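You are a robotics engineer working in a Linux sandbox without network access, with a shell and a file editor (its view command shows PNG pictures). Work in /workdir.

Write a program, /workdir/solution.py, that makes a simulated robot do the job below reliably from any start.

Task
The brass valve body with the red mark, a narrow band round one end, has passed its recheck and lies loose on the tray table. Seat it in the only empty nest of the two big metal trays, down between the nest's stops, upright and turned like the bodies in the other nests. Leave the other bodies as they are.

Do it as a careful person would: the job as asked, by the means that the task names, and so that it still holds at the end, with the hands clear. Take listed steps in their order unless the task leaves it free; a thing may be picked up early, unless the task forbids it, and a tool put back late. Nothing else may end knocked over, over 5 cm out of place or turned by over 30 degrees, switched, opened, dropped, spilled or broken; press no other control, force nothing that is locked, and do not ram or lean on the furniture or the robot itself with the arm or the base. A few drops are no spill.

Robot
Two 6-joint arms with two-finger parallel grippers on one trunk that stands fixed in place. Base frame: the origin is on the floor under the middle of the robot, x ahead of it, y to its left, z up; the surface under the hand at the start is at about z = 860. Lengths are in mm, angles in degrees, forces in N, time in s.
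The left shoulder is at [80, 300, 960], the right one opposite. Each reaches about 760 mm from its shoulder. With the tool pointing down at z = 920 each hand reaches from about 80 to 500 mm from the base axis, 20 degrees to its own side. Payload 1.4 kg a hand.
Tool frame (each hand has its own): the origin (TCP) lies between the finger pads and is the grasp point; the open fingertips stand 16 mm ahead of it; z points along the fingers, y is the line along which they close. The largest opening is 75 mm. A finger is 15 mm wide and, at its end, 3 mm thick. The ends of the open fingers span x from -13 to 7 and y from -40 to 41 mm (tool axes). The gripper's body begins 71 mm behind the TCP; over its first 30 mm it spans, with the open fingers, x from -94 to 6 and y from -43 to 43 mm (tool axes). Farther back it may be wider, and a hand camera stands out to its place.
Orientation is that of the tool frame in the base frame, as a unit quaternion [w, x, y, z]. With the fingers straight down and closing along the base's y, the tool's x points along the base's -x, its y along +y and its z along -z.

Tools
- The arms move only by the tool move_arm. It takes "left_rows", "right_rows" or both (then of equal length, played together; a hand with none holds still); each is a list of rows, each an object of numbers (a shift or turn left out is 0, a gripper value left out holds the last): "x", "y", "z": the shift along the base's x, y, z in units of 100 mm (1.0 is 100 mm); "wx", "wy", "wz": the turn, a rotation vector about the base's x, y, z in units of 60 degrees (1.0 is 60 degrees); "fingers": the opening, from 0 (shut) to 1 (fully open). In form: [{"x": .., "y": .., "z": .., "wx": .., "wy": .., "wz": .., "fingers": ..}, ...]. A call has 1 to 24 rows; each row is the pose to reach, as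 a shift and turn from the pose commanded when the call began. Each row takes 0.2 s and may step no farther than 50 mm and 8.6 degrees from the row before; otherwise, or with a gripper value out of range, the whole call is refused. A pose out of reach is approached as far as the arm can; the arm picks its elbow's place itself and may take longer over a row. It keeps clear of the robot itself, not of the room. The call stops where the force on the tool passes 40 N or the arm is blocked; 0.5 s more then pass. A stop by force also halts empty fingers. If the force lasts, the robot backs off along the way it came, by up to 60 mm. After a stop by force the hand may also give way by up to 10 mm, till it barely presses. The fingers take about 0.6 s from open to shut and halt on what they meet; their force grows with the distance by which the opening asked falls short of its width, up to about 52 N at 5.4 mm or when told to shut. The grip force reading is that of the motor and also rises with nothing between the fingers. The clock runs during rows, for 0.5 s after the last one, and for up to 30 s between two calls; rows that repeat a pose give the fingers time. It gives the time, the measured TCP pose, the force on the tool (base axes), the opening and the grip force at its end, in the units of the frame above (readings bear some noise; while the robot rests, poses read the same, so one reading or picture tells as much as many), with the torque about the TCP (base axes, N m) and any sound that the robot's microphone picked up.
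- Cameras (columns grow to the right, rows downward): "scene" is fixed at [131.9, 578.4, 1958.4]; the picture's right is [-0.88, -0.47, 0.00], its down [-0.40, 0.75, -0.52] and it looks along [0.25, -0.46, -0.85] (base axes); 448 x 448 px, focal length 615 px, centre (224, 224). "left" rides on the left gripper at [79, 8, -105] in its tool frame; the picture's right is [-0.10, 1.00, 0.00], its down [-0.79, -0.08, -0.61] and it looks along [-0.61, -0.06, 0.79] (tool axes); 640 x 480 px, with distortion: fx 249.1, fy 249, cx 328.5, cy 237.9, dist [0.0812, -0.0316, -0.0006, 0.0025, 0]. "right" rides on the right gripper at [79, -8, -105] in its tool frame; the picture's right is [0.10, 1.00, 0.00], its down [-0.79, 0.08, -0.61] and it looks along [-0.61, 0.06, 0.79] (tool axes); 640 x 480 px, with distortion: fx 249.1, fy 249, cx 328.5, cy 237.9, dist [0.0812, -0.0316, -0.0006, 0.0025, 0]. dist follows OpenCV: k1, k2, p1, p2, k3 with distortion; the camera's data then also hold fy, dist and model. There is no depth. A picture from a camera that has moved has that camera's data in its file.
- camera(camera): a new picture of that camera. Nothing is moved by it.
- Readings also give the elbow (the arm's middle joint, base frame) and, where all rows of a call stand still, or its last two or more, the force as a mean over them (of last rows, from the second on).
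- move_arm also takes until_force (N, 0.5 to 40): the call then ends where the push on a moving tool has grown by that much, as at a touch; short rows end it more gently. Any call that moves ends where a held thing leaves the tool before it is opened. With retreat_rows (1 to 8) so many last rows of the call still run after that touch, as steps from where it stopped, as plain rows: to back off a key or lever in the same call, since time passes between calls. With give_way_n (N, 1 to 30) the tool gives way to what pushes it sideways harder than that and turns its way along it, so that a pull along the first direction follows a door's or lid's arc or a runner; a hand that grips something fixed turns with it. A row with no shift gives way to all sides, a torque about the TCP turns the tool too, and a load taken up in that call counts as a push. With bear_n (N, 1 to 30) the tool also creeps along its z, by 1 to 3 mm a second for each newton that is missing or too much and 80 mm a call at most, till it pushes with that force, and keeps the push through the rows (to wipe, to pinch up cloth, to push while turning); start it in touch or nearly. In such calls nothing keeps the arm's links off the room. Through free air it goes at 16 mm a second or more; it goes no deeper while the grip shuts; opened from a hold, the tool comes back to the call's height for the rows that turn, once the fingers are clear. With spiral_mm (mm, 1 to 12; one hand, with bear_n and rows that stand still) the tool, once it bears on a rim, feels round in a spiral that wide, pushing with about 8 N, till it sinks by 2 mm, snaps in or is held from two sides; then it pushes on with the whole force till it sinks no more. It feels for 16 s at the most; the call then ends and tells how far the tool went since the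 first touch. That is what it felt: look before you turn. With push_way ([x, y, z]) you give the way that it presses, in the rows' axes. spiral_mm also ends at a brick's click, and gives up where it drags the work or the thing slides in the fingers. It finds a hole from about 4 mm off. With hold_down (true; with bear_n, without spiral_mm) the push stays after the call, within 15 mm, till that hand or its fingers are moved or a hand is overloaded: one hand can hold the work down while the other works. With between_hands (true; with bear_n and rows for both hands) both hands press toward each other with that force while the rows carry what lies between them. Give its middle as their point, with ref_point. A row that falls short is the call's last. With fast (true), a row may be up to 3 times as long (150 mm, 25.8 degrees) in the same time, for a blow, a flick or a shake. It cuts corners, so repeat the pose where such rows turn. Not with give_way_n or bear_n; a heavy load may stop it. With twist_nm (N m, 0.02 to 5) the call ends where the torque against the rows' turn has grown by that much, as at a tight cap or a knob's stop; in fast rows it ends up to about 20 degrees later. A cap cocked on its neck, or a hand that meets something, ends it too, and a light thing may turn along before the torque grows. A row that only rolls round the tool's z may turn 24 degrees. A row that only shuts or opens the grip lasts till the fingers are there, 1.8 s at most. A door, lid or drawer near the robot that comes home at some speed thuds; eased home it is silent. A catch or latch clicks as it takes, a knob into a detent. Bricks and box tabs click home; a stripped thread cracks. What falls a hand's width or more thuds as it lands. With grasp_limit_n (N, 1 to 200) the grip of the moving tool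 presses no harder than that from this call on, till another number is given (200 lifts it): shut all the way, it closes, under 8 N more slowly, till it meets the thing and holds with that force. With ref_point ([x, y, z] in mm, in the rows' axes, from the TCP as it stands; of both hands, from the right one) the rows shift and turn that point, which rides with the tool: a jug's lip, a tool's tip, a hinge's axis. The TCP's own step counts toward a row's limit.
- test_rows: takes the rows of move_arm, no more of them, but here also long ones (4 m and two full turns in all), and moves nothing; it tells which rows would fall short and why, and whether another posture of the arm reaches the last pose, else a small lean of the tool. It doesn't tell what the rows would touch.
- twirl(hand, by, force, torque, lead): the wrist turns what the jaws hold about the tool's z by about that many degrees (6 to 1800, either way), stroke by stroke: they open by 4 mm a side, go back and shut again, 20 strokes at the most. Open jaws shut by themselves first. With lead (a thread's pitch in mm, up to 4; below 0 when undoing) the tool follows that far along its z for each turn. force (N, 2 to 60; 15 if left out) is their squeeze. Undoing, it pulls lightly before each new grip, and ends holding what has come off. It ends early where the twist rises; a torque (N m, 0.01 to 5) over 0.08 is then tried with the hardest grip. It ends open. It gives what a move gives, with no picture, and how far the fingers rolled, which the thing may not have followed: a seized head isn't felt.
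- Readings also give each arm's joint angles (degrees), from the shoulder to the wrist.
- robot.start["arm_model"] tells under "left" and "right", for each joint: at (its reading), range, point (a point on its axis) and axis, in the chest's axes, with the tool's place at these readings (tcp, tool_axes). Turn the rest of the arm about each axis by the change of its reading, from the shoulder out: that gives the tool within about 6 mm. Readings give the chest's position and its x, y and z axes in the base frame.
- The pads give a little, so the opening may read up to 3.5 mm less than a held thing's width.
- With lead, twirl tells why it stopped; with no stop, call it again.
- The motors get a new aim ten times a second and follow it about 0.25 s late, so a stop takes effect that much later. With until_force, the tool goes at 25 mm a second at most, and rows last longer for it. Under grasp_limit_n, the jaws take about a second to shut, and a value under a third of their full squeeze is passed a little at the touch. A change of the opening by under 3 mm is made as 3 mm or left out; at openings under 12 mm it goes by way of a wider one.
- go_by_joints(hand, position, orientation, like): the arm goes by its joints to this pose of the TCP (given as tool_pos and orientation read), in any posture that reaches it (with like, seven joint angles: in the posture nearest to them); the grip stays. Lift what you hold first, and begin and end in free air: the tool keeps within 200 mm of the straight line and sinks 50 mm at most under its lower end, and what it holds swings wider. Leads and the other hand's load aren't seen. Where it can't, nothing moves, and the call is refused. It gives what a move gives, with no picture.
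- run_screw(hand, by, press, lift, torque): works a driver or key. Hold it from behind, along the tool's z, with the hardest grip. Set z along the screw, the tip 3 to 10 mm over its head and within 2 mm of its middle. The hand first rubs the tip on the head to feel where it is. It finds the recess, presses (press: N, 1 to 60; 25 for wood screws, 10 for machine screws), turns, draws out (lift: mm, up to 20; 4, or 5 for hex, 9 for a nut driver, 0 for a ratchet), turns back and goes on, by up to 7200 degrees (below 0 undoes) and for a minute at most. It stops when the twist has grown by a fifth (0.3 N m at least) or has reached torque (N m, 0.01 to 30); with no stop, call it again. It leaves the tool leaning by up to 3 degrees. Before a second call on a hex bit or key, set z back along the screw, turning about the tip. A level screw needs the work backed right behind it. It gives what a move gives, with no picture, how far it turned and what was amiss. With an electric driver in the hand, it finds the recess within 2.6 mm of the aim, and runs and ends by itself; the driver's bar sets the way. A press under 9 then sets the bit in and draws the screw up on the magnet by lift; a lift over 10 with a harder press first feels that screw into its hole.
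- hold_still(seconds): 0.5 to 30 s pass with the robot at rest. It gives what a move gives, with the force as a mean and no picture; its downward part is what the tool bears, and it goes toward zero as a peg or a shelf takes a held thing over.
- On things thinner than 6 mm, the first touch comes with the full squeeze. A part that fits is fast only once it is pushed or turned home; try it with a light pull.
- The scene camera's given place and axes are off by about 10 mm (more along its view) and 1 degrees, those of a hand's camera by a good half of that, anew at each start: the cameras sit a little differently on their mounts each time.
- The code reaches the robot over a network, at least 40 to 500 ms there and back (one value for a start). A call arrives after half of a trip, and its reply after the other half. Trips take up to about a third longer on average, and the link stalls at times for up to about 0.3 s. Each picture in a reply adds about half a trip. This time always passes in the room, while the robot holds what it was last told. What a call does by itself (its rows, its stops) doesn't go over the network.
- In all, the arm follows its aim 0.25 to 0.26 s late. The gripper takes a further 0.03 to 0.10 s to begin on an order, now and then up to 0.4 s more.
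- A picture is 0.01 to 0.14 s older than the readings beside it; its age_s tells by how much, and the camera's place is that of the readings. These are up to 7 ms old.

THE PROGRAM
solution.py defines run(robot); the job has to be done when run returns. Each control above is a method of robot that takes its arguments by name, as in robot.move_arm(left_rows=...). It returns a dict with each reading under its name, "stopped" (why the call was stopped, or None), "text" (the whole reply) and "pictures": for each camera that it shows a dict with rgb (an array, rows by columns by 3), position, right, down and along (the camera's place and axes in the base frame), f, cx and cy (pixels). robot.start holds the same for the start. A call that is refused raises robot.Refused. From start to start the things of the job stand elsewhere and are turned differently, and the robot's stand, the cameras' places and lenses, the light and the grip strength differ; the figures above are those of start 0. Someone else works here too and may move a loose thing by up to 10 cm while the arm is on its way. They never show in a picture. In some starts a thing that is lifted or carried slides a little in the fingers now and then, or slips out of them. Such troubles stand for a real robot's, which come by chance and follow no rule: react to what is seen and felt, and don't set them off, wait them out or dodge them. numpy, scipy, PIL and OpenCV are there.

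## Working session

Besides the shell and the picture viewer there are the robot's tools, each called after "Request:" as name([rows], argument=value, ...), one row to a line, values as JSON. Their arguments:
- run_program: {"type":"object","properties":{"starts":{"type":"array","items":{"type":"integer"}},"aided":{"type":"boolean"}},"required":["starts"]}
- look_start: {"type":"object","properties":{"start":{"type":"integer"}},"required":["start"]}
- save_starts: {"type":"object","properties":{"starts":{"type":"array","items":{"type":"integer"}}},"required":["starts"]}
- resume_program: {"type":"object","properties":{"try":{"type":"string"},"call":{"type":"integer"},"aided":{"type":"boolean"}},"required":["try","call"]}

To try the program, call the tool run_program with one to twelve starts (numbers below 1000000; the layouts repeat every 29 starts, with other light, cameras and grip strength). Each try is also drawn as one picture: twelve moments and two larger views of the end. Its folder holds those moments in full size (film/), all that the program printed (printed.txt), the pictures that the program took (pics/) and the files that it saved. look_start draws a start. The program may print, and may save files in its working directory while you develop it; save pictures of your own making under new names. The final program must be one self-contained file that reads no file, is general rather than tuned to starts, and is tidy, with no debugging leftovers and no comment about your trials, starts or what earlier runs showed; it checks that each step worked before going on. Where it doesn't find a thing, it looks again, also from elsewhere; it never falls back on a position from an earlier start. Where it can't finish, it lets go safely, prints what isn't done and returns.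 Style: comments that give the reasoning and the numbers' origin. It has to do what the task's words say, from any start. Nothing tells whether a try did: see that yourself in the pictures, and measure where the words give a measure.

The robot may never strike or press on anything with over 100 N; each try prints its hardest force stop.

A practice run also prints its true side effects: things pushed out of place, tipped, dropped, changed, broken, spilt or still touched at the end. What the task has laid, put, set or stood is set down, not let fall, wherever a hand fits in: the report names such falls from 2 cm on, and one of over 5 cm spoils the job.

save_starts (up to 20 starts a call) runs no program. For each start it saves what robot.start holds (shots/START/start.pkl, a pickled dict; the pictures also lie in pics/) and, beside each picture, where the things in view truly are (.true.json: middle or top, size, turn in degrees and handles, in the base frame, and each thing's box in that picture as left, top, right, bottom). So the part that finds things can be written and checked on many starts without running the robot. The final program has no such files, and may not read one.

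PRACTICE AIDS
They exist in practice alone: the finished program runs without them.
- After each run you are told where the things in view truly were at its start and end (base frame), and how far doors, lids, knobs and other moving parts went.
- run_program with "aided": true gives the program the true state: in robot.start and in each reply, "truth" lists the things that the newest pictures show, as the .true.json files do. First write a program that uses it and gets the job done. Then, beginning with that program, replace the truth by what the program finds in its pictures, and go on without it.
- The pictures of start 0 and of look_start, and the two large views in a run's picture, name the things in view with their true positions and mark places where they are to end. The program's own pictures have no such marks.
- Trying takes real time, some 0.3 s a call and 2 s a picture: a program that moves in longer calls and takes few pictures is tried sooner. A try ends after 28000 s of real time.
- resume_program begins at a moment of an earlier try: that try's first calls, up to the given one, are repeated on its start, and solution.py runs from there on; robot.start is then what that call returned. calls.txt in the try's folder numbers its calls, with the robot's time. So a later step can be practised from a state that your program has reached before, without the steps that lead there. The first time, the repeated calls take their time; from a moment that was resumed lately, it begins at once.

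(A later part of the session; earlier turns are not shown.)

Request:
run_program(starts=[126,127,128,129,130,131,132,133,134,135,136,137], aided=false)

```text
start 126: the program ran to its end; ended at 197 s after 94 calls; force stops 0; side effects: none; picture: runs/021_start126/film.png
truly, at the start (base frame, mm): red-marked valve body middle [521.0, -70.0, 885.0], turned -78.0 degrees; empty tray nest top [641.0, 11.0, 880.0], turned 90.0 degrees; brass valve body middle [646.0, -268.0, 905.0], turned 92.0 degrees; brass valve body middle [646.0, -451.0, 905.0], turned 90.0 degrees; brass valve body middle [646.0, -128.0, 905.0], turned 91.0 degrees; brass valve body middle [690.0, -381.0, 905.0], turned 91.0 degrees; brass valve body middle [690.0, -199.0, 905.0], turned 89.0 degrees; brass valve body middle [735.0, -269.0, 905.0], turned 88.0 degrees; brass valve body middle [690.0, 81.0, 905.0], turned 92.0 degrees; brass valve body middle [690.0, -522.0, 905.0], turned 89.0 degrees; brass valve body middle [735.0, -451.0, 905.0], turned 92.0 degrees; brass valve body middle [735.0, -130.0, 905.0], turned 89.0 degrees; brass valve body middle [690.0, -59.0, 905.0], turned 91.0 degrees; brass valve body middle [646.0, -592.0, 905.0], turned 88.0 degrees; brass valve body middle [780.0, -382.0, 905.0], turned 91.0 degrees; brass valve body middle [780.0, -200.0, 905.0], turned 88.0 degrees
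truly, at the end (base frame, mm): red-marked valve body middle [648.0, 9.0, 905.0], turned 90.0 degrees; empty tray nest top [641.0, 11.0, 880.0], turned 90.0 degrees; brass valve body middle [646.0, -451.0, 905.0], turned 90.0 degrees; brass valve body middle [646.0, -268.0, 905.0], turned 92.0 degrees; brass valve body middle [690.0, -381.0, 905.0], turned 91.0 degrees; brass valve body middle [646.0, -592.0, 905.0], turned 88.0 degrees; brass valve body middle [690.0, -522.0, 905.0], turned 89.0 degrees; brass valve body middle [646.0, -128.0, 905.0], turned 91.0 degrees; brass valve body middle [690.0, -199.0, 905.0], turned 89.0 degrees
Starting over: stopped in row 6 (right hand): the held thing left the tool; the commanded pose is now the measured one
Starting over: stopped in row 6 (right hand): the held thing left the tool; the commanded pose is now the measured one
The marked body is seated in the nest.

start 127: the program ran to its end; ended at 156 s after 69 calls; force stops 0; side effects: none; picture: runs/021_start127/film.png
truly, at the start (base frame, mm): red-marked valve body middle [341.0, -95.0, 885.0], turned -116.0 degrees; empty tray nest top [641.0, -39.0, 880.0], turned 90.0 degrees; brass valve body middle [646.0, -318.0, 905.0], turned 92.0 degrees; brass valve body middle [646.0, -178.0, 905.0], turned 91.0 degrees; brass valve body middle [690.0, -249.0, 905.0], turned 89.0 degrees; brass valve body middle [646.0, -501.0, 905.0], turned 90.0 degrees; brass valve body middle [690.0, -431.0, 905.0], turned 91.0 degrees; brass valve body middle [735.0, -319.0, 905.0], turned 88.0 degrees; brass valve body middle [690.0, -109.0, 905.0], turned 91.0 degrees; brass valve body middle [735.0, -180.0, 905.0], turned 89.0 degrees; brass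 valve body middle [780.0, -250.0, 905.0], turned 88.0 degrees; brass valve body middle [735.0, -501.0, 905.0], turned 92.0 degrees; brass valve body middle [690.0, 31.0, 905.0], turned 92.0 degrees; brass valve body middle [690.0, -572.0, 905.0], turned 89.0 degrees; brass valve body middle [780.0, -432.0, 905.0], turned 91.0 degrees; brass valve body middle [646.0, -642.0, 905.0], turned 88.0 degrees
truly, at the end (base frame, mm): red-marked valve body middle [645.0, -41.0, 905.0], turned 91.0 degrees; empty tray nest top [641.0, -39.0, 880.0], turned 90.0 degrees; brass valve body middle [646.0, -318.0, 905.0], turned 92.0 degrees; brass valve body middle [646.0, -501.0, 905.0], turned 90.0 degrees; brass valve body middle [690.0, -431.0, 905.0], turned 91.0 degrees; brass valve body middle [646.0, -178.0, 905.0], turned 91.0 degrees; brass valve body middle [690.0, -249.0, 905.0], turned 89.0 degrees; brass valve body middle [690.0, -572.0, 905.0], turned 89.0 degrees; brass valve body middle [735.0, -319.0, 905.0], turned 88.0 degrees; brass valve body middle [646.0, -642.0, 905.0], turned 88.0 degrees
The marked body is seated in the nest.

start 128: the program ran to its end; ended at 162 s after 75 calls; force stops 0; side effects: none; picture: runs/021_start128/film.png
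truly, at the start (base frame, mm): red-marked valve body middle [385.0, 60.0, 885.0], turned -41.0 degrees; empty tray nest top [641.0, 11.0, 880.0], turned 90.0 degrees; brass valve body middle [646.0, -268.0, 905.0], turned 92.0 degrees; brass valve body middle [646.0, -451.0, 905.0], turned 90.0 degrees; brass valve body middle [690.0, -381.0, 905.0], turned 91.0 degrees; brass valve body middle [646.0, -128.0, 905.0], turned 91.0 degrees; brass valve body middle [690.0, -199.0, 905.0], turned 89.0 degrees; brass valve body middle [735.0, -269.0, 905.0], turned 88.0 degrees; brass valve body middle [690.0, -522.0, 905.0], turned 89.0 degrees; brass valve body middle [735.0, -451.0, 905.0], turned 92.0 degrees; brass valve body middle [690.0, 81.0, 905.0], turned 92.0 degrees; brass valve body middle [735.0, -130.0, 905.0], turned 89.0 degrees; brass valve body middle [646.0, -592.0, 905.0], turned 88.0 degrees; brass valve body middle [690.0, -59.0, 905.0], turned 91.0 degrees; brass valve body middle [780.0, -382.0, 905.0], turned 91.0 degrees; brass valve body middle [780.0, -200.0, 905.0], turned 88.0 degrees
truly, at the end (base frame, mm): red-marked valve body middle [645.0, 9.0, 905.0], turned 89.0 degrees; empty tray nest top [641.0, 11.0, 880.0], turned 90.0 degrees; brass valve body middle [646.0, -451.0, 905.0], turned 90.0 degrees; brass valve body middle [646.0, -268.0, 905.0], turned 92.0 degrees; brass valve body middle [690.0, -381.0, 905.0], turned 91.0 degrees; brass valve body middle [646.0, -592.0, 905.0], turned 88.0 degrees; brass valve body middle [690.0, -522.0, 905.0], turned 89.0 degrees; brass valve body middle [646.0, -128.0, 905.0], turned 91.0 degrees; brass valve body middle [690.0, -199.0, 905.0], turned 89.0 degrees; brass valve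 body middle [735.0, -451.0, 905.0], turned 92.0 degrees
The marked body is seated in the nest.

start 129: the program ran to its end; ended at 205 s after 97 calls; force stops 0; side effects: none; picture: runs/021_start129/film.png
truly, at the start (base frame, mm): red-marked valve body middle [528.0, -28.0, 885.0], turned 98.0 degrees; empty tray nest top [641.0, 111.0, 880.0], turned 90.0 degrees; brass valve body middle [646.0, -351.0, 905.0], turned 90.0 degrees; brass valve body middle [646.0, -168.0, 905.0], turned 92.0 degrees; brass valve body middle [690.0, -281.0, 905.0], turned 91.0 degrees; brass valve body middle [646.0, -492.0, 905.0], turned 88.0 degrees; brass valve body middle [690.0, -422.0, 905.0], turned 89.0 degrees; brass valve body middle [690.0, 181.0, 905.0], turned 92.0 degrees; brass valve body middle [735.0, -351.0, 905.0], turned 92.0 degrees; brass valve body middle [690.0, -99.0, 905.0], turned 89.0 degrees; brass valve body middle [735.0, -169.0, 905.0], turned 88.0 degrees; brass valve body middle [646.0, -28.0, 905.0], turned 91.0 degrees; brass valve body middle [780.0, -282.0, 905.0], turned 91.0 degrees; brass valve body middle [735.0, -491.0, 905.0], turned 90.0 degrees; brass valve body middle [735.0, 111.0, 905.0], turned 91.0 degrees; brass valve body middle [690.0, -561.0, 905.0], turned 89.0 degrees
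truly, at the end (base frame, mm): red-marked valve body middle [645.0, 112.0, 905.0], turned 89.0 degrees; empty tray nest top [641.0, 111.0, 880.0], turned 90.0 degrees; brass valve body middle [646.0, -351.0, 905.0], turned 90.0 degrees; brass valve body middle [646.0, -492.0, 905.0], turned 88.0 degrees; brass valve body middle [690.0, -422.0, 905.0], turned 89.0 degrees; brass valve body middle [690.0, -281.0, 905.0], turned 91.0 degrees; brass valve body middle [646.0, -168.0, 905.0], turned 92.0 degrees; brass valve body middle [646.0, -630.0, 905.0], turned 91.0 degrees; brass valve body middle [690.0, -561.0, 905.0], turned 89.0 degrees; brass valve body middle [735.0, -351.0, 905.0], turned 92.0 degrees; brass valve body middle [690.0, 181.0, 905.0], turned 92.0 degrees
Starting over: stopped in row 7 (left hand): the held thing left the tool; the commanded pose is now the measured one
Starting over: stopped in row 6 (left hand): the held thing left the tool; the commanded pose is now the measured one
The marked body is seated in the nest.

start 130: the program ran to its end; ended at 185 s after 85 calls; force stops 0; side effects: none; picture: runs/021_start130/film.png
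truly, at the start (base frame, mm): red-marked valve body middle [399.0, 70.0, 885.0], turned -60.0 degrees; empty tray nest top [641.0, 61.0, 880.0], turned 90.0 degrees; brass valve body middle [646.0, -218.0, 905.0], turned 92.0 degrees; brass valve body middle [646.0, -401.0, 905.0], turned 90.0 degrees; brass valve body middle [690.0, -331.0, 905.0], turned 91.0 degrees; brass valve body middle [690.0, -149.0, 905.0], turned 89.0 degrees; brass valve body middle [646.0, -78.0, 905.0], turned 91.0 degrees; brass valve body middle [690.0, -472.0, 905.0], turned 89.0 degrees; brass valve body middle [690.0, 131.0, 905.0], turned 92.0 degrees; brass valve body middle [646.0, -542.0, 905.0], turned 88.0 degrees; brass valve body middle [735.0, -219.0, 905.0], turned 88.0 degrees; brass valve body middle [735.0, -401.0, 905.0], turned 92.0 degrees; brass valve body middle [780.0, -332.0, 905.0], turned 91.0 degrees; brass valve body middle [735.0, -80.0, 905.0], turned 89.0 degrees; brass valve body middle [780.0, -150.0, 905.0], turned 88.0 degrees; brass valve body middle [735.0, -541.0, 905.0], turned 90.0 degrees
truly, at the end (base frame, mm): red-marked valve body middle [646.0, 64.0, 905.0], turned 90.0 degrees; empty tray nest top [641.0, 61.0, 880.0], turned 90.0 degrees; brass valve body middle [646.0, -401.0, 905.0], turned 90.0 degrees; brass valve body middle [646.0, -542.0, 905.0], turned 88.0 degrees; brass valve body middle [646.0, -218.0, 905.0], turned 92.0 degrees; brass valve body middle [690.0, -331.0, 905.0], turned 91.0 degrees; brass valve body middle [690.0, -472.0, 905.0], turned 89.0 degrees; brass valve body middle [735.0, -401.0, 905.0], turned 92.0 degrees
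The marked body is seated in the nest.

start 131: the program ran to its end; ended at 126 s after 42 calls; force stops 0; side effects: none; picture: runs/021_start131/film.png
truly, at the start (base frame, mm): red-marked valve body middle [455.0, -25.0, 885.0], turned 22.0 degrees; empty tray nest top [691.0, 11.0, 880.0], turned 90.0 degrees; brass valve body middle [696.0, -268.0, 905.0], turned 92.0 degrees; brass valve body middle [696.0, -451.0, 905.0], turned 90.0 degrees; brass valve body middle [696.0, -128.0, 905.0], turned 91.0 degrees; brass valve body middle [740.0, -381.0, 905.0], turned 91.0 degrees; brass valve body middle [740.0, -199.0, 905.0], turned 89.0 degrees; brass valve body middle [785.0, -269.0, 905.0], turned 88.0 degrees; brass valve body middle [740.0, -522.0, 905.0], turned 89.0 degrees; brass valve body middle [740.0, 81.0, 905.0], turned 92.0 degrees; brass valve body middle [785.0, -451.0, 905.0], turned 92.0 degrees; brass valve body middle [740.0, -59.0, 905.0], turned 91.0 degrees; brass valve body middle [696.0, -592.0, 905.0], turned 88.0 degrees; brass valve body middle [785.0, -130.0, 905.0], turned 89.0 degrees; brass valve body middle [830.0, -382.0, 905.0], turned 91.0 degrees; brass valve body middle [830.0, -200.0, 905.0], turned 88.0 degrees
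truly, at the end (base frame, mm): red-marked valve body middle [692.0, 9.0, 905.0], turned 89.0 degrees; empty tray nest top [691.0, 11.0, 880.0], turned 90.0 degrees; brass valve body middle [696.0, -451.0, 905.0], turned 90.0 degrees; brass valve body middle [696.0, -268.0, 905.0], turned 92.0 degrees; brass valve body middle [740.0, -381.0, 905.0], turned 91.0 degrees
The marked body is seated in the nest.

start 132: the program ran to its end; ended at 154 s after 66 calls; force stops 0; side effects: none; picture: runs/021_start132/film.png
truly, at the start (base frame, mm): red-marked valve body middle [494.0, -28.0, 885.0], turned -113.0 degrees; empty tray nest top [641.0, 11.0, 880.0], turned 90.0 degrees; brass valve body middle [646.0, -268.0, 905.0], turned 92.0 degrees; brass valve body middle [646.0, -451.0, 905.0], turned 90.0 degrees; brass valve body middle [646.0, -128.0, 905.0], turned 91.0 degrees; brass valve body middle [690.0, -381.0, 905.0], turned 91.0 degrees; brass valve body middle [690.0, -199.0, 905.0], turned 89.0 degrees; brass valve body middle [735.0, -269.0, 905.0], turned 88.0 degrees; brass valve body middle [690.0, 81.0, 905.0], turned 92.0 degrees; brass valve body middle [690.0, -522.0, 905.0], turned 89.0 degrees; brass valve body middle [735.0, -451.0, 905.0], turned 92.0 degrees; brass valve body middle [735.0, -130.0, 905.0], turned 89.0 degrees; brass valve body middle [690.0, -59.0, 905.0], turned 91.0 degrees; brass valve body middle [646.0, -592.0, 905.0], turned 88.0 degrees; brass valve body middle [780.0, -382.0, 905.0], turned 91.0 degrees; brass valve body middle [780.0, -200.0, 905.0], turned 88.0 degrees
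truly, at the end (base frame, mm): red-marked valve body middle [645.0, 10.0, 905.0], turned 91.0 degrees; empty tray nest top [641.0, 11.0, 880.0], turned 90.0 degrees; brass valve body middle [646.0, -451.0, 905.0], turned 90.0 degrees; brass valve body middle [646.0, -268.0, 905.0], turned 92.0 degrees; brass valve body middle [690.0, -381.0, 905.0], turned 91.0 degrees; brass valve body middle [646.0, -592.0, 905.0], turned 88.0 degrees; brass valve body middle [690.0, -522.0, 905.0], turned 89.0 degrees; brass valve body middle [646.0, -128.0, 905.0], turned 91.0 degrees; brass valve body middle [690.0, -199.0, 905.0], turned 89.0 degrees
The marked body is seated in the nest.

start 133: the program ran to its end; ended at 182 s after 70 calls; force stops 0; side effects: none; picture: runs/021_start133/film.png
truly, at the start (base frame, mm): red-marked valve body middle [445.0, 12.0, 885.0], turned -81.0 degrees; empty tray nest top [641.0, 11.0, 880.0], turned 90.0 degrees; brass valve body middle [646.0, -268.0, 905.0], turned 92.0 degrees; brass valve body middle [646.0, -451.0, 905.0], turned 90.0 degrees; brass valve body middle [646.0, -128.0, 905.0], turned 91.0 degrees; brass valve body middle [690.0, -381.0, 905.0], turned 91.0 degrees; brass valve body middle [690.0, -199.0, 905.0], turned 89.0 degrees; brass valve body middle [735.0, -269.0, 905.0], turned 88.0 degrees; brass valve body middle [690.0, 81.0, 905.0], turned 92.0 degrees; brass valve body middle [690.0, -522.0, 905.0], turned 89.0 degrees; brass valve body middle [735.0, -451.0, 905.0], turned 92.0 degrees; brass valve body middle [735.0, -130.0, 905.0], turned 89.0 degrees; brass valve body middle [690.0, -59.0, 905.0], turned 91.0 degrees; brass valve body middle [646.0, -592.0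, 905.0], turned 88.0 degrees; brass valve body middle [780.0, -382.0, 905.0], turned 91.0 degrees; brass valve body middle [780.0, -200.0, 905.0], turned 88.0 degrees
truly, at the end (base frame, mm): red-marked valve body middle [646.0, 10.0, 905.0], turned 90.0 degrees; empty tray nest top [641.0, 11.0, 880.0], turned 90.0 degrees; brass valve body middle [646.0, -451.0, 905.0], turned 90.0 degrees; brass valve body middle [646.0, -268.0, 905.0], turned 92.0 degrees; brass valve body middle [690.0, -381.0, 905.0], turned 91.0 degrees; brass valve body middle [646.0, -592.0, 905.0], turned 88.0 degrees; brass valve body middle [690.0, -522.0, 905.0], turned 89.0 degrees; brass valve body middle [646.0, -128.0, 905.0], turned 91.0 degrees; brass valve body middle [690.0, -199.0, 905.0], turned 89.0 degrees; brass valve body middle [735.0, -451.0, 905.0], turned 92.0 degrees
The marked body is seated in the nest.

start 134: the program ran to its end; ended at 127 s after 44 calls; force stops 0; side effects: none; picture: runs/021_start134/film.png
truly, at the start (base frame, mm): red-marked valve body middle [502.0, 67.0, 885.0], turned 109.0 degrees; empty tray nest top [641.0, 11.0, 880.0], turned 90.0 degrees; brass valve body middle [646.0, -451.0, 905.0], turned 90.0 degrees; brass valve body middle [646.0, -128.0, 905.0], turned 91.0 degrees; brass valve body middle [690.0, -199.0, 905.0], turned 89.0 degrees; brass valve body middle [735.0, -269.0, 905.0], turned 88.0 degrees; brass valve body middle [690.0, 81.0, 905.0], turned 92.0 degrees; brass valve body middle [690.0, -522.0, 905.0], turned 89.0 degrees; brass valve body middle [735.0, -451.0, 905.0], turned 92.0 degrees; brass valve body middle [735.0, -130.0, 905.0], turned 89.0 degrees; brass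 valve body middle [690.0, -59.0, 905.0], turned 91.0 degrees; brass valve body middle [646.0, -592.0, 905.0], turned 88.0 degrees; brass valve body middle [780.0, -200.0, 905.0], turned 88.0 degrees; brass valve body middle [824.0, -268.0, 905.0], turned 92.0 degrees; brass valve body middle [780.0, -522.0, 905.0], turned 89.0 degrees; brass valve body middle [780.0, 80.0, 905.0], turned 89.0 degrees
truly, at the end (base frame, mm): red-marked valve body middle [645.0, 12.0, 905.0], turned 91.0 degrees; empty tray nest top [641.0, 11.0, 880.0], turned 90.0 degrees; brass valve body middle [646.0, -451.0, 905.0], turned 90.0 degrees; brass valve body middle [646.0, -268.0, 905.0], turned 92.0 degrees; brass valve body middle [690.0, -381.0, 905.0], turned 91.0 degrees; brass valve body middle [646.0, -592.0, 905.0], turned 88.0 degrees; brass valve body middle [690.0, -522.0, 905.0], turned 89.0 degrees; brass valve body middle [646.0, -128.0, 905.0], turned 91.0 degrees; brass valve body middle [690.0, -199.0, 905.0], turned 89.0 degrees; brass valve body middle [735.0, -451.0, 905.0], turned 92.0 degrees
The marked body is seated in the nest.

start 135: the program ran to its end; ended at 177 s after 68 calls; force stops 0; side effects: none; picture: runs/021_start135/film.png
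truly, at the start (base frame, mm): red-marked valve body middle [448.0, -59.0, 885.0], turned -124.0 degrees; empty tray nest top [641.0, 111.0, 880.0], turned 90.0 degrees; brass valve body middle [646.0, -351.0, 905.0], turned 90.0 degrees; brass valve body middle [646.0, -168.0, 905.0], turned 92.0 degrees; brass valve body middle [690.0, -281.0, 905.0], turned 91.0 degrees; brass valve body middle [646.0, -492.0, 905.0], turned 88.0 degrees; brass valve body middle [690.0, -422.0, 905.0], turned 89.0 degrees; brass valve body middle [690.0, 181.0, 905.0], turned 92.0 degrees; brass valve body middle [735.0, -351.0, 905.0], turned 92.0 degrees; brass valve body middle [690.0, -99.0, 905.0], turned 89.0 degrees; brass valve body middle [735.0, -169.0, 905.0], turned 88.0 degrees; brass valve body middle [646.0, -28.0, 905.0], turned 91.0 degrees; brass valve body middle [780.0, -282.0, 905.0], turned 91.0 degrees; brass valve body middle [735.0, -491.0, 905.0], turned 90.0 degrees; brass valve body middle [735.0, 111.0, 905.0], turned 91.0 degrees; brass valve body middle [690.0, -561.0, 905.0], turned 89.0 degrees
truly, at the end (base frame, mm): red-marked valve body middle [645.0, 113.0, 905.0], turned 91.0 degrees; empty tray nest top [641.0, 111.0, 880.0], turned 90.0 degrees; brass valve body middle [646.0, -351.0, 905.0], turned 90.0 degrees; brass valve body middle [646.0, -492.0, 905.0], turned 88.0 degrees; brass valve body middle [690.0, -422.0, 905.0], turned 89.0 degrees; brass valve body middle [690.0, -281.0, 905.0], turned 91.0 degrees; brass valve body middle [646.0, -168.0, 905.0], turned 92.0 degrees; brass valve body middle [690.0, 181.0, 905.0], turned 92.0 degrees; brass valve body middle [646.0, -630.0, 905.0], turned 91.0 degrees; brass valve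 body middle [690.0, -561.0, 905.0], turned 89.0 degrees; brass valve body middle [735.0, -351.0, 905.0], turned 92.0 degrees
The marked body is seated in the nest.

start 136: the program ran to its end; ended at 169 s after 62 calls; force stops 0; side effects: none; picture: runs/021_start136/film.png
truly, at the start (base frame, mm): red-marked valve body middle [453.0, -147.0, 885.0], turned 140.0 degrees; empty tray nest top [691.0, 11.0, 880.0], turned 90.0 degrees; brass valve body middle [696.0, -268.0, 905.0], turned 92.0 degrees; brass valve body middle [696.0, -451.0, 905.0], turned 90.0 degrees; brass valve body middle [696.0, -128.0, 905.0], turned 91.0 degrees; brass valve body middle [740.0, -381.0, 905.0], turned 91.0 degrees; brass valve body middle [740.0, -199.0, 905.0], turned 89.0 degrees; brass valve body middle [785.0, -269.0, 905.0], turned 88.0 degrees; brass valve body middle [740.0, -522.0, 905.0], turned 89.0 degrees; brass valve body middle [740.0, 81.0, 905.0], turned 92.0 degrees; brass valve body middle [785.0, -451.0, 905.0], turned 92.0 degrees; brass valve body middle [696.0, -592.0, 905.0], turned 88.0 degrees; brass valve body middle [740.0, -59.0, 905.0], turned 91.0 degrees; brass valve body middle [785.0, -130.0, 905.0], turned 89.0 degrees; brass valve body middle [830.0, -382.0, 905.0], turned 91.0 degrees; brass valve body middle [830.0, -200.0, 905.0], turned 88.0 degrees
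truly, at the end (base frame, mm): red-marked valve body middle [696.0, 7.0, 905.0], turned 90.0 degrees; empty tray nest top [691.0, 11.0, 880.0], turned 90.0 degrees; brass valve body middle [696.0, -451.0, 905.0], turned 90.0 degrees; brass valve body middle [696.0, -268.0, 905.0], turned 92.0 degrees; brass valve body middle [740.0, -381.0, 905.0], turned 91.0 degrees; brass valve body middle [696.0, -592.0, 905.0], turned 88.0 degrees
Starting over: stopped in row 8 (right hand): the held thing left the tool; the commanded pose is now the measured one
The marked body is seated in the nest.

start 137: the program ran to its end; ended at 182 s after 71 calls; force stops 0; side effects: none; picture: runs/021_start137/film.png
truly, at the start (base frame, mm): red-marked valve body middle [392.0, 56.0, 885.0], turned -170.0 degrees; empty tray nest top [641.0, 61.0, 880.0], turned 90.0 degrees; brass valve body middle [646.0, -218.0, 905.0], turned 92.0 degrees; brass valve body middle [646.0, -401.0, 905.0], turned 90.0 degrees; brass valve body middle [690.0, -331.0, 905.0], turned 91.0 degrees; brass valve body middle [690.0, -149.0, 905.0], turned 89.0 degrees; brass valve body middle [646.0, -78.0, 905.0], turned 91.0 degrees; brass valve body middle [690.0, 131.0, 905.0], turned 92.0 degrees; brass valve body middle [690.0, -472.0, 905.0], turned 89.0 degrees; brass valve body middle [735.0, -219.0, 905.0], turned 88.0 degrees; brass valve body middle [646.0, -542.0, 905.0], turned 88.0 degrees; brass valve body middle [735.0, -401.0, 905.0], turned 92.0 degrees; brass valve body middle [780.0, -332.0, 905.0], turned 91.0 degrees; brass valve body middle [735.0, -80.0, 905.0], turned 89.0 degrees; brass valve body middle [780.0, -150.0, 905.0], turned 88.0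 degrees; brass valve body middle [690.0, -9.0, 905.0], turned 91.0 degrees
truly, at the end (base frame, mm): red-marked valve body middle [646.0, 62.0, 905.0], turned 88.0 degrees; empty tray nest top [641.0, 61.0, 880.0], turned 90.0 degrees; brass valve body middle [646.0, -401.0, 905.0], turned 90.0 degrees; brass valve body middle [646.0, -542.0, 905.0], turned 88.0 degrees; brass valve body middle [646.0, -218.0, 905.0], turned 92.0 degrees; brass valve body middle [690.0, -331.0, 905.0], turned 91.0 degrees; brass valve body middle [690.0, -472.0, 905.0], turned 89.0 degrees; brass valve body middle [735.0, -401.0, 905.0], turned 92.0 degrees
The marked body is seated in the nest.
```

Request:
run_program(starts=[138,139,140,141,142,143,144,145,146,147,148], aided=false)

```text
start 138: the program ran to its end; ended at 188 s after 81 calls; force stops 0; side effects: none; picture: runs/022_start138/film.png
truly, at the start (base frame, mm): red-marked valve body middle [514.0, -180.0, 885.0], turned 36.0 degrees; empty tray nest top [658.0, 108.0, 880.0], turned 135.0 degrees; brass valve body middle [643.0, 192.0, 905.0], turned 137.0 degrees; brass valve body middle [707.0, 254.0, 905.0], turned 134.0 degrees; brass valve body middle [724.0, 174.0, 905.0], turned 136.0 degrees; brass valve body middle [770.0, 318.0, 905.0], turned 134.0 degrees; brass valve body middle [787.0, 237.0, 905.0], turned 136.0 degrees; brass valve body middle [742.0, 93.0, 905.0], turned 136.0 degrees; brass valve body middle [805.0, 156.0, 905.0], turned 135.0 degrees; brass valve body middle [833.0, 381.0, 905.0], turned 134.0 degrees; brass valve body middle [850.0, 300.0, 905.0], turned 137.0 degrees
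truly, at the end (base frame, mm): red-marked valve body middle [662.0, 112.0, 905.0], turned 136.0 degrees; empty tray nest top [658.0, 108.0, 880.0], turned 135.0 degrees; brass valve body middle [643.0, 192.0, 905.0], turned 137.0 degrees; brass valve body middle [707.0, 254.0, 905.0], turned 134.0 degrees
The marked body is seated in the nest.

start 139: the program ran to its end; ended at 117 s after 43 calls; force stops 0; side effects: none; picture: runs/022_start139/film.png
truly, at the start (base frame, mm): red-marked valve body middle [409.0, -42.0, 885.0], turned 106.0 degrees; empty tray nest top [641.0, 11.0, 880.0], turned 90.0 degrees; brass valve body middle [646.0, -268.0, 905.0], turned 92.0 degrees; brass valve body middle [646.0, -451.0, 905.0], turned 90.0 degrees; brass valve body middle [690.0, -381.0, 905.0], turned 91.0 degrees; brass valve body middle [646.0, -128.0, 905.0], turned 91.0 degrees; brass valve body middle [690.0, -199.0, 905.0], turned 89.0 degrees; brass valve body middle [735.0, -269.0, 905.0], turned 88.0 degrees; brass valve body middle [690.0, -522.0, 905.0], turned 89.0 degrees; brass valve body middle [690.0, 81.0, 905.0], turned 92.0 degrees; brass valve body middle [735.0, -451.0, 905.0], turned 92.0 degrees; brass valve body middle [735.0, -130.0, 905.0], turned 89.0 degrees; brass valve body middle [690.0, -59.0, 905.0], turned 91.0 degrees; brass valve body middle [646.0, -592.0, 905.0], turned 88.0 degrees; brass valve body middle [780.0, -200.0, 905.0], turned 88.0 degrees; brass valve body middle [824.0, -268.0, 905.0], turned 92.0 degrees
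truly, at the end (base frame, mm): red-marked valve body middle [645.0, 7.0, 905.0], turned 89.0 degrees; empty tray nest top [641.0, 11.0, 880.0], turned 90.0 degrees; brass valve body middle [646.0, -451.0, 905.0], turned 90.0 degrees; brass valve body middle [646.0, -268.0, 905.0], turned 92.0 degrees; brass valve body middle [690.0, -381.0, 905.0], turned 91.0 degrees; brass valve body middle [646.0, -592.0, 905.0], turned 88.0 degrees; brass valve body middle [690.0, -522.0, 905.0], turned 89.0 degrees; brass valve body middle [646.0, -128.0, 905.0], turned 91.0 degrees; brass valve body middle [690.0, -199.0, 905.0], turned 89.0 degrees; brass valve body middle [735.0, -451.0, 905.0], turned 92.0 degrees
The marked body is seated in the nest.

start 140: the program ran to its end; ended at 251 s after 96 calls; force stops 0; side effects: none; picture: runs/022_start140/film.png
truly, at the start (base frame, mm): red-marked valve body middle [444.0, -14.0, 885.0], turned 10.0 degrees; empty tray nest top [691.0, -39.0, 880.0], turned 90.0 degrees; brass valve body middle [696.0, -318.0, 905.0], turned 92.0 degrees; brass valve body middle [696.0, -178.0, 905.0], turned 91.0 degrees; brass valve body middle [740.0, -249.0, 905.0], turned 89.0 degrees; brass valve body middle [696.0, -501.0, 905.0], turned 90.0 degrees; brass valve body middle [740.0, -431.0, 905.0], turned 91.0 degrees; brass valve body middle [785.0, -319.0, 905.0], turned 88.0 degrees; brass valve body middle [740.0, -109.0, 905.0], turned 91.0 degrees; brass valve body middle [785.0, -180.0, 905.0], turned 89.0 degrees; brass valve body middle [830.0, -250.0, 905.0], turned 88.0 degrees; brass valve body middle [785.0, -501.0, 905.0], turned 92.0 degrees; brass valve body middle [740.0, -572.0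, 905.0], turned 89.0 degrees; brass valve body middle [740.0, 31.0, 905.0], turned 92.0 degrees; brass valve body middle [830.0, -432.0, 905.0], turned 91.0 degrees; brass valve body middle [696.0, -642.0, 905.0], turned 88.0 degrees
truly, at the end (base frame, mm): red-marked valve body middle [696.0, -41.0, 905.0], turned 90.0 degrees; empty tray nest top [691.0, -39.0, 880.0], turned 90.0 degrees; brass valve body middle [696.0, -318.0, 905.0], turned 92.0 degrees; brass valve body middle [696.0, -501.0, 905.0], turned 90.0 degrees
Starting over: the nest is not seen
Starting over: stopped in row 10 (right hand): the held thing left the tool; the commanded pose is now the measured one
The marked body is seated in the nest.

start 141: the program did not end by itself; ended at 16 s after 7 calls; force stops 0; side effects: none; picture: runs/022_start141/film.png
truly, at the start (base frame, mm): red-marked valve body middle [499.0, 125.0, 885.0], turned 2.0 degrees; empty tray nest top [641.0, 61.0, 880.0], turned 90.0 degrees; brass valve body middle [646.0, -218.0, 905.0], turned 92.0 degrees; brass valve body middle [646.0, -401.0, 905.0], turned 90.0 degrees; brass valve body middle [690.0, -331.0, 905.0], turned 91.0 degrees; brass valve body middle [690.0, -149.0, 905.0], turned 89.0 degrees; brass valve body middle [646.0, -78.0, 905.0], turned 91.0 degrees; brass valve body middle [690.0, 131.0, 905.0], turned 92.0 degrees; brass valve body middle [690.0, -472.0, 905.0], turned 89.0 degrees; brass valve body middle [646.0, -542.0, 905.0], turned 88.0 degrees; brass valve body middle [735.0, -219.0, 905.0], turned 88.0 degrees; brass valve body middle [735.0, -401.0, 905.0], turned 92.0 degrees; brass valve body middle [780.0, -332.0, 905.0], turned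 91.0 degrees; brass valve body middle [735.0, -80.0, 905.0], turned 89.0 degrees; brass valve body middle [780.0, -150.0, 905.0], turned 88.0 degrees; brass valve body middle [735.0, 61.0, 905.0], turned 91.0 degrees
truly, at the end (base frame, mm): red-marked valve body middle [499.0, 125.0, 885.0], turned 2.0 degrees; empty tray nest top [641.0, 61.0, 880.0], turned 90.0 degrees; brass valve body middle [690.0, 131.0, 905.0], turned 92.0 degrees; brass valve body middle [690.0, -9.0, 905.0], turned 91.0 degrees; brass valve body middle [646.0, -78.0, 905.0], turned 91.0 degrees; brass valve body middle [735.0, 61.0, 905.0], turned 91.0 degrees; brass valve body middle [780.0, 130.0, 905.0], turned 89.0 degrees; brass valve body middle [735.0, -80.0, 905.0], turned 89.0 degrees; brass valve body middle [780.0, -9.0, 905.0], turned 90.0 degrees; brass valve body middle [690.0, -149.0, 905.0], turned 89.0 degrees; brass valve body middle [824.0, 61.0, 905.0], turned 91.0 degrees; brass valve body middle [646.0, -218.0, 905.0], turned 92.0 degrees; brass valve body middle [824.0, -79.0, 905.0], turned 89.0 degrees; brass valve body middle [869.0, 130.0, 905.0], turned 89.0 degrees; brass valve body middle [780.0, -150.0, 905.0], turned 88.0 degrees; brass valve body middle [646.0, -401.0, 905.0], turned 90.0 degrees

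start 142: the program ran to its end; ended at 136 s after 46 calls; force stops 0; side effects: none; picture: runs/022_start142/film.png
truly, at the start (base frame, mm): red-marked valve body middle [413.0, -29.0, 885.0], turned 59.0 degrees; empty tray nest top [641.0, 61.0, 880.0], turned 90.0 degrees; brass valve body middle [646.0, -218.0, 905.0], turned 92.0 degrees; brass valve body middle [646.0, -401.0, 905.0], turned 90.0 degrees; brass valve body middle [690.0, -149.0, 905.0], turned 89.0 degrees; brass valve body middle [646.0, -78.0, 905.0], turned 91.0 degrees; brass valve body middle [690.0, 131.0, 905.0], turned 92.0 degrees; brass valve body middle [690.0, -472.0, 905.0], turned 89.0 degrees; brass valve body middle [735.0, -219.0, 905.0], turned 88.0 degrees; brass valve body middle [646.0, -542.0, 905.0], turned 88.0 degrees; brass valve body middle [735.0, -401.0, 905.0], turned 92.0 degrees; brass valve body middle [780.0, -332.0, 905.0], turned 91.0 degrees; brass valve body middle [735.0, -80.0, 905.0], turned 89.0 degrees; brass valve body middle [780.0, -150.0, 905.0], turned 88.0 degrees; brass valve body middle [690.0, -9.0, 905.0], turned 91.0 degrees; brass valve body middle [735.0, 61.0, 905.0], turned 91.0 degrees
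truly, at the end (base frame, mm): red-marked valve body middle [645.0, 57.0, 905.0], turned 92.0 degrees; empty tray nest top [641.0, 61.0, 880.0], turned 90.0 degrees; brass valve body middle [646.0, -401.0, 905.0], turned 90.0 degrees; brass valve body middle [646.0, -542.0, 905.0], turned 88.0 degrees; brass valve body middle [646.0, -218.0, 905.0], turned 92.0 degrees; brass valve body middle [690.0, -331.0, 905.0], turned 91.0 degrees; brass valve body middle [690.0, -472.0, 905.0], turned 89.0 degrees; brass valve body middle [735.0, -401.0, 905.0], turned 92.0 degrees
The marked body is seated in the nest.

start 143: the program ran to its end; ended at 148 s after 61 calls; force stops 0; side effects: none; picture: runs/022_start143/film.png
truly, at the start (base frame, mm): red-marked valve body middle [467.0, 72.0, 885.0], turned -168.0 degrees; empty tray nest top [641.0, 11.0, 880.0], turned 90.0 degrees; brass valve body middle [646.0, -268.0, 905.0], turned 92.0 degrees; brass valve body middle [646.0, -451.0, 905.0], turned 90.0 degrees; brass valve body middle [646.0, -128.0, 905.0], turned 91.0 degrees; brass valve body middle [690.0, -199.0, 905.0], turned 89.0 degrees; brass valve body middle [735.0, -269.0, 905.0], turned 88.0 degrees; brass valve body middle [690.0, 81.0, 905.0], turned 92.0 degrees; brass valve body middle [690.0, -522.0, 905.0], turned 89.0 degrees; brass valve body middle [735.0, -451.0, 905.0], turned 92.0 degrees; brass valve body middle [735.0, -130.0, 905.0], turned 89.0 degrees; brass valve body middle [646.0, -592.0, 905.0], turned 88.0 degrees; brass valve body middle [690.0, -59.0, 905.0], turned 91.0 degrees; brass valve body middle [780.0, -200.0, 905.0], turned 88.0 degrees; brass valve body middle [824.0, -268.0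, 905.0], turned 92.0 degrees; brass valve body middle [780.0, 80.0, 905.0], turned 89.0 degrees
truly, at the end (base frame, mm): red-marked valve body middle [645.0, 8.0, 905.0], turned 92.0 degrees; empty tray nest top [641.0, 11.0, 880.0], turned 90.0 degrees; brass valve body middle [646.0, -451.0, 905.0], turned 90.0 degrees; brass valve body middle [646.0, -268.0, 905.0], turned 92.0 degrees; brass valve body middle [690.0, -381.0, 905.0], turned 91.0 degrees; brass valve body middle [646.0, -592.0, 905.0], turned 88.0 degrees; brass valve body middle [690.0, -522.0, 905.0], turned 89.0 degrees; brass valve body middle [646.0, -128.0, 905.0], turned 91.0 degrees; brass valve body middle [690.0, -199.0, 905.0], turned 89.0 degrees
Starting over: stopped in row 15 (right hand): the held thing left the tool; the commanded pose is now the measured one
The marked body is seated in the nest.

start 144: the program ran to its end; ended at 154 s after 67 calls; force stops 0; side effects: none; picture: runs/022_start144/film.png
truly, at the start (base frame, mm): red-marked valve body middle [619.0, -147.0, 885.0], turned -35.0 degrees; empty tray nest top [658.0, 178.0, 880.0], turned 135.0 degrees; brass valve body middle [643.0, 263.0, 905.0], turned 137.0 degrees; brass valve body middle [707.0, 325.0, 905.0], turned 134.0 degrees; brass valve body middle [724.0, 245.0, 905.0], turned 136.0 degrees; brass valve body middle [742.0, 163.0, 905.0], turned 136.0 degrees; brass valve body middle [770.0, 388.0, 905.0], turned 134.0 degrees; brass valve body middle [787.0, 308.0, 905.0], turned 136.0 degrees; brass valve body middle [805.0, 227.0, 905.0], turned 135.0 degrees; brass valve body middle [759.0, 83.0, 905.0], turned 136.0 degrees
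truly, at the end (base frame, mm): red-marked valve body middle [662.0, 183.0, 905.0], turned 136.0 degrees; empty tray nest top [658.0, 178.0, 880.0], turned 135.0 degrees; brass valve body middle [643.0, 263.0, 905.0], turned 137.0 degrees; brass valve body middle [707.0, 325.0, 905.0], turned 134.0 degrees
The marked body is seated in the nest.

start 145: the program ran to its end; ended at 171 s after 71 calls; force stops 0; side effects: none; picture: runs/022_start145/film.png
truly, at the start (base frame, mm): red-marked valve body middle [436.0, -21.0, 885.0], turned -179.0 degrees; empty tray nest top [691.0, 61.0, 880.0], turned 90.0 degrees; brass valve body middle [696.0, -218.0, 905.0], turned 92.0 degrees; brass valve body middle [696.0, -401.0, 905.0], turned 90.0 degrees; brass valve body middle [740.0, -331.0, 905.0], turned 91.0 degrees; brass valve body middle [696.0, -78.0, 905.0], turned 91.0 degrees; brass valve body middle [740.0, -149.0, 905.0], turned 89.0 degrees; brass valve body middle [740.0, 131.0, 905.0], turned 92.0 degrees; brass valve body middle [740.0, -472.0, 905.0], turned 89.0 degrees; brass valve body middle [696.0, -542.0, 905.0], turned 88.0 degrees; brass valve body middle [785.0, -219.0, 905.0], turned 88.0 degrees; brass valve body middle [830.0, -332.0, 905.0], turned 91.0 degrees; brass valve body middle [785.0, -80.0, 905.0], turned 89.0 degrees; brass valve body middle [740.0, -9.0, 905.0], turned 91.0 degrees; brass valve body middle [785.0, -541.0, 905.0], turned 90.0 degrees; brass valve body middle [785.0, 61.0, 905.0], turned 91.0 degrees
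truly, at the end (base frame, mm): red-marked valve body middle [697.0, 61.0, 905.0], turned 86.0 degrees; empty tray nest top [691.0, 61.0, 880.0], turned 90.0 degrees; brass valve body middle [696.0, -401.0, 905.0], turned 90.0 degrees; brass valve body middle [696.0, -218.0, 905.0], turned 92.0 degrees; brass valve body middle [696.0, -542.0, 905.0], turned 88.0 degrees; brass valve body middle [740.0, -331.0, 905.0], turned 91.0 degrees
The marked body is seated in the nest.

start 146: the program ran to its end; ended at 182 s after 78 calls; force stops 0; side effects: none; picture: runs/022_start146/film.png
truly, at the start (base frame, mm): red-marked valve body middle [459.0, -65.0, 885.0], turned 47.0 degrees; empty tray nest top [741.0, 11.0, 880.0], turned 90.0 degrees; brass valve body middle [746.0, -268.0, 905.0], turned 92.0 degrees; brass valve body middle [746.0, -451.0, 905.0], turned 90.0 degrees; brass valve body middle [746.0, -128.0, 905.0], turned 91.0 degrees; brass valve body middle [790.0, -381.0, 905.0], turned 91.0 degrees; brass valve body middle [790.0, -199.0, 905.0], turned 89.0 degrees; brass valve body middle [835.0, -269.0, 905.0], turned 88.0 degrees; brass valve body middle [790.0, -522.0, 905.0], turned 89.0 degrees; brass valve body middle [790.0, 81.0, 905.0], turned 92.0 degrees; brass valve body middle [746.0, -592.0, 905.0], turned 88.0 degrees
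truly, at the end (base frame, mm): red-marked valve body middle [743.0, 12.0, 905.0], turned 91.0 degrees; empty tray nest top [741.0, 11.0, 880.0], turned 90.0 degrees
Starting over: stopped in row 6 (left hand): the held thing left the tool; the commanded pose is now the measured one
Starting over: stopped in row 6 (left hand): the held thing left the tool; the commanded pose is now the measured one
The marked body is seated in the nest.

start 147: the program ran to its end; ended at 161 s after 64 calls; force stops 0; side effects: none; picture: runs/022_start147/film.png
truly, at the start (base frame, mm): red-marked valve body middle [451.0, -78.0, 885.0], turned -55.0 degrees; empty tray nest top [641.0, 11.0, 880.0], turned 90.0 degrees; brass valve body middle [646.0, -268.0, 905.0], turned 92.0 degrees; brass valve body middle [646.0, -451.0, 905.0], turned 90.0 degrees; brass valve body middle [646.0, -128.0, 905.0], turned 91.0 degrees; brass valve body middle [690.0, -199.0, 905.0], turned 89.0 degrees; brass valve body middle [735.0, -269.0, 905.0], turned 88.0 degrees; brass valve body middle [690.0, 81.0, 905.0], turned 92.0 degrees; brass valve body middle [690.0, -522.0, 905.0], turned 89.0 degrees; brass valve body middle [735.0, -451.0, 905.0], turned 92.0 degrees; brass valve body middle [735.0, -130.0, 905.0], turned 89.0 degrees; brass valve body middle [690.0, -59.0, 905.0], turned 91.0 degrees; brass valve body middle [646.0, -592.0, 905.0], turned 88.0 degrees; brass valve body middle [780.0, -382.0, 905.0], turned 91.0 degrees; brass valve body middle [780.0, -200.0, 905.0], turned 88.0 degrees; brass valve body middle [824.0, -268.0, 905.0], turned 92.0 degrees
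truly, at the end (base frame, mm): red-marked valve body middle [646.0, 9.0, 905.0], turned 92.0 degrees; empty tray nest top [641.0, 11.0, 880.0], turned 90.0 degrees; brass valve body middle [646.0, -451.0, 905.0], turned 90.0 degrees; brass valve body middle [646.0, -268.0, 905.0], turned 92.0 degrees; brass valve body middle [690.0, -381.0, 905.0], turned 91.0 degrees; brass valve body middle [646.0, -592.0, 905.0], turned 88.0 degrees; brass valve body middle [690.0, -522.0, 905.0], turned 89.0 degrees; brass valve body middle [646.0, -128.0, 905.0], turned 91.0 degrees; brass valve body middle [690.0, -199.0, 905.0], turned 89.0 degrees
The marked body is seated in the nest.

start 148: the program ran to its end; ended at 91 s after 39 calls; force stops 0; side effects: none; picture: runs/022_start148/film.png
truly, at the start (base frame, mm): red-marked valve body middle [471.0, -125.0, 885.0], turned 67.0 degrees; empty tray nest top [691.0, 11.0, 880.0], turned 90.0 degrees; brass valve body middle [696.0, -268.0, 905.0], turned 92.0 degrees; brass valve body middle [696.0, -451.0, 905.0], turned 90.0 degrees; brass valve body middle [696.0, -128.0, 905.0], turned 91.0 degrees; brass valve body middle [740.0, -199.0, 905.0], turned 89.0 degrees; brass valve body middle [785.0, -269.0, 905.0], turned 88.0 degrees; brass valve body middle [740.0, -522.0, 905.0], turned 89.0 degrees; brass valve body middle [740.0, 81.0, 905.0], turned 92.0 degrees; brass valve body middle [785.0, -451.0, 905.0], turned 92.0 degrees; brass valve body middle [696.0, -592.0, 905.0], turned 88.0 degrees; brass valve body middle [740.0, -59.0, 905.0], turned 91.0 degrees; brass valve body middle [785.0, -130.0, 905.0], turned 89.0 degrees; brass valve body middle [830.0, -382.0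, 905.0], turned 91.0 degrees; brass valve body middle [830.0, -200.0, 905.0], turned 88.0 degrees
truly, at the end (base frame, mm): red-marked valve body middle [695.0, 8.0, 905.0], turned 89.0 degrees; empty tray nest top [691.0, 11.0, 880.0], turned 90.0 degrees; brass valve body middle [696.0, -451.0, 905.0], turned 90.0 degrees; brass valve body middle [696.0, -268.0, 905.0], turned 92.0 degrees; brass valve body middle [740.0, -381.0, 905.0], turned 91.0 degrees
The marked body is seated in the nest.
```

```bash
cd /workdir; ls -la runs/022_start141 runs/022_start141/pics; cat runs/022_start141/printed.txt; cat runs/022_start141/calls.txt; ls -la --time-style=full-iso runs/022_start14*/calls.txt runs/022_start13*/calls.txt; free -m; nproc; uptime; dmesg 2>/dev/null | tail -5
```

```text
runs/022_start141:
total 1072
drwxr-xr-x  4 agent agent   4096 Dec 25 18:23 .
drwxr-xr-x 91 agent agent   4096 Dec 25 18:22 ..
-rw-r--r--  1 agent agent    119 Jan  1  1970 calls.txt
drwxr-xr-x  2 agent agent   4096 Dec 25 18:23 film
-rw-r--r--  1 agent agent 999112 Jan  1  1970 film.png
drwxr-xr-x  2 agent agent   4096 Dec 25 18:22 pics
-rw-r--r--  1 agent agent      0 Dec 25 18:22 printed.txt
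-rw-r--r--  1 agent agent  74405 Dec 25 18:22 solution.py

runs/022_start141/pics:
total 1868
drwxr-xr-x 2 agent agent   4096 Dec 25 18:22 .
drwxr-xr-x 4 agent agent   4096 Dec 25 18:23 ..
-rw-r--r-- 1 agent agent    274 Jan  1  1970 000_left.json
-rw-r--r-- 1 agent agent 405999 Jan  1  1970 000_left.png
-rw-r--r-- 1 agent agent    275 Jan  1  1970 000_right.json
-rw-r--r-- 1 agent agent 347661 Jan  1  1970 000_right.png
-rw-r--r-- 1 agent agent    197 Jan  1  1970 000_scene.json
-rw-r--r-- 1 agent agent 343825 Jan  1  1970 000_scene.png
-rw-r--r-- 1 agent agent    197 Jan  1  1970 007_scene.json
-rw-r--r-- 1 agent agent 341975 Jan  1  1970 007_scene.png
-rw-r--r-- 1 agent agent    275 Jan  1  1970 009_left.json
-rw-r--r-- 1 agent agent 434482 Jan  1  1970 009_left.png
1 2.8 s move_arm
2 5.0 s move_arm
3 7.9 s move_arm
4 10.2 s move_arm
5 10.6 s camera
6 15.2 s move_arm
7 15.7 s camera
-rw-r--r-- 1 agent agent 1521 1970-01-01 00:00:00.000000000 +0000 runs/022_start138/calls.txt
-rw-r--r-- 1 agent agent  781 1970-01-01 00:00:00.000000000 +0000 runs/022_start139/calls.txt
-rw-r--r-- 1 agent agent 1814 1970-01-01 00:00:00.000000000 +0000 runs/022_start140/calls.txt
-rw-r--r-- 1 agent agent  119 1970-01-01 00:00:00.000000000 +0000 runs/022_start141/calls.txt
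-rw-r--r-- 1 agent agent  842 1970-01-01 00:00:00.000000000 +0000 runs/022_start142/calls.txt
-rw-r--r-- 1 agent agent 1125 1970-01-01 00:00:00.000000000 +0000 runs/022_start143/calls.txt
-rw-r--r-- 1 agent agent 1242 1970-01-01 00:00:00.000000000 +0000 runs/022_start144/calls.txt
-rw-r--r-- 1 agent agent 1321 1970-01-01 00:00:00.000000000 +0000 runs/022_start145/calls.txt
-rw-r--r-- 1 agent agent 1455 1970-01-01 00:00:00.000000000 +0000 runs/022_start146/calls.txt
-rw-r--r-- 1 agent agent 1191 1970-01-01 00:00:00.000000000 +0000 runs/022_start147/calls.txt
-rw-r--r-- 1 agent agent  701 1970-01-01 00:00:00.000000000 +0000 runs/022_start148/calls.txt
               total        used        free      shared  buff/cache   available
Mem:            3984         335        3590          13         279        3649
Swap:              0           0           0
2
 18:31:37 up  5:49,  0 users,  load average: 0.43, 3.14, 3.93
```

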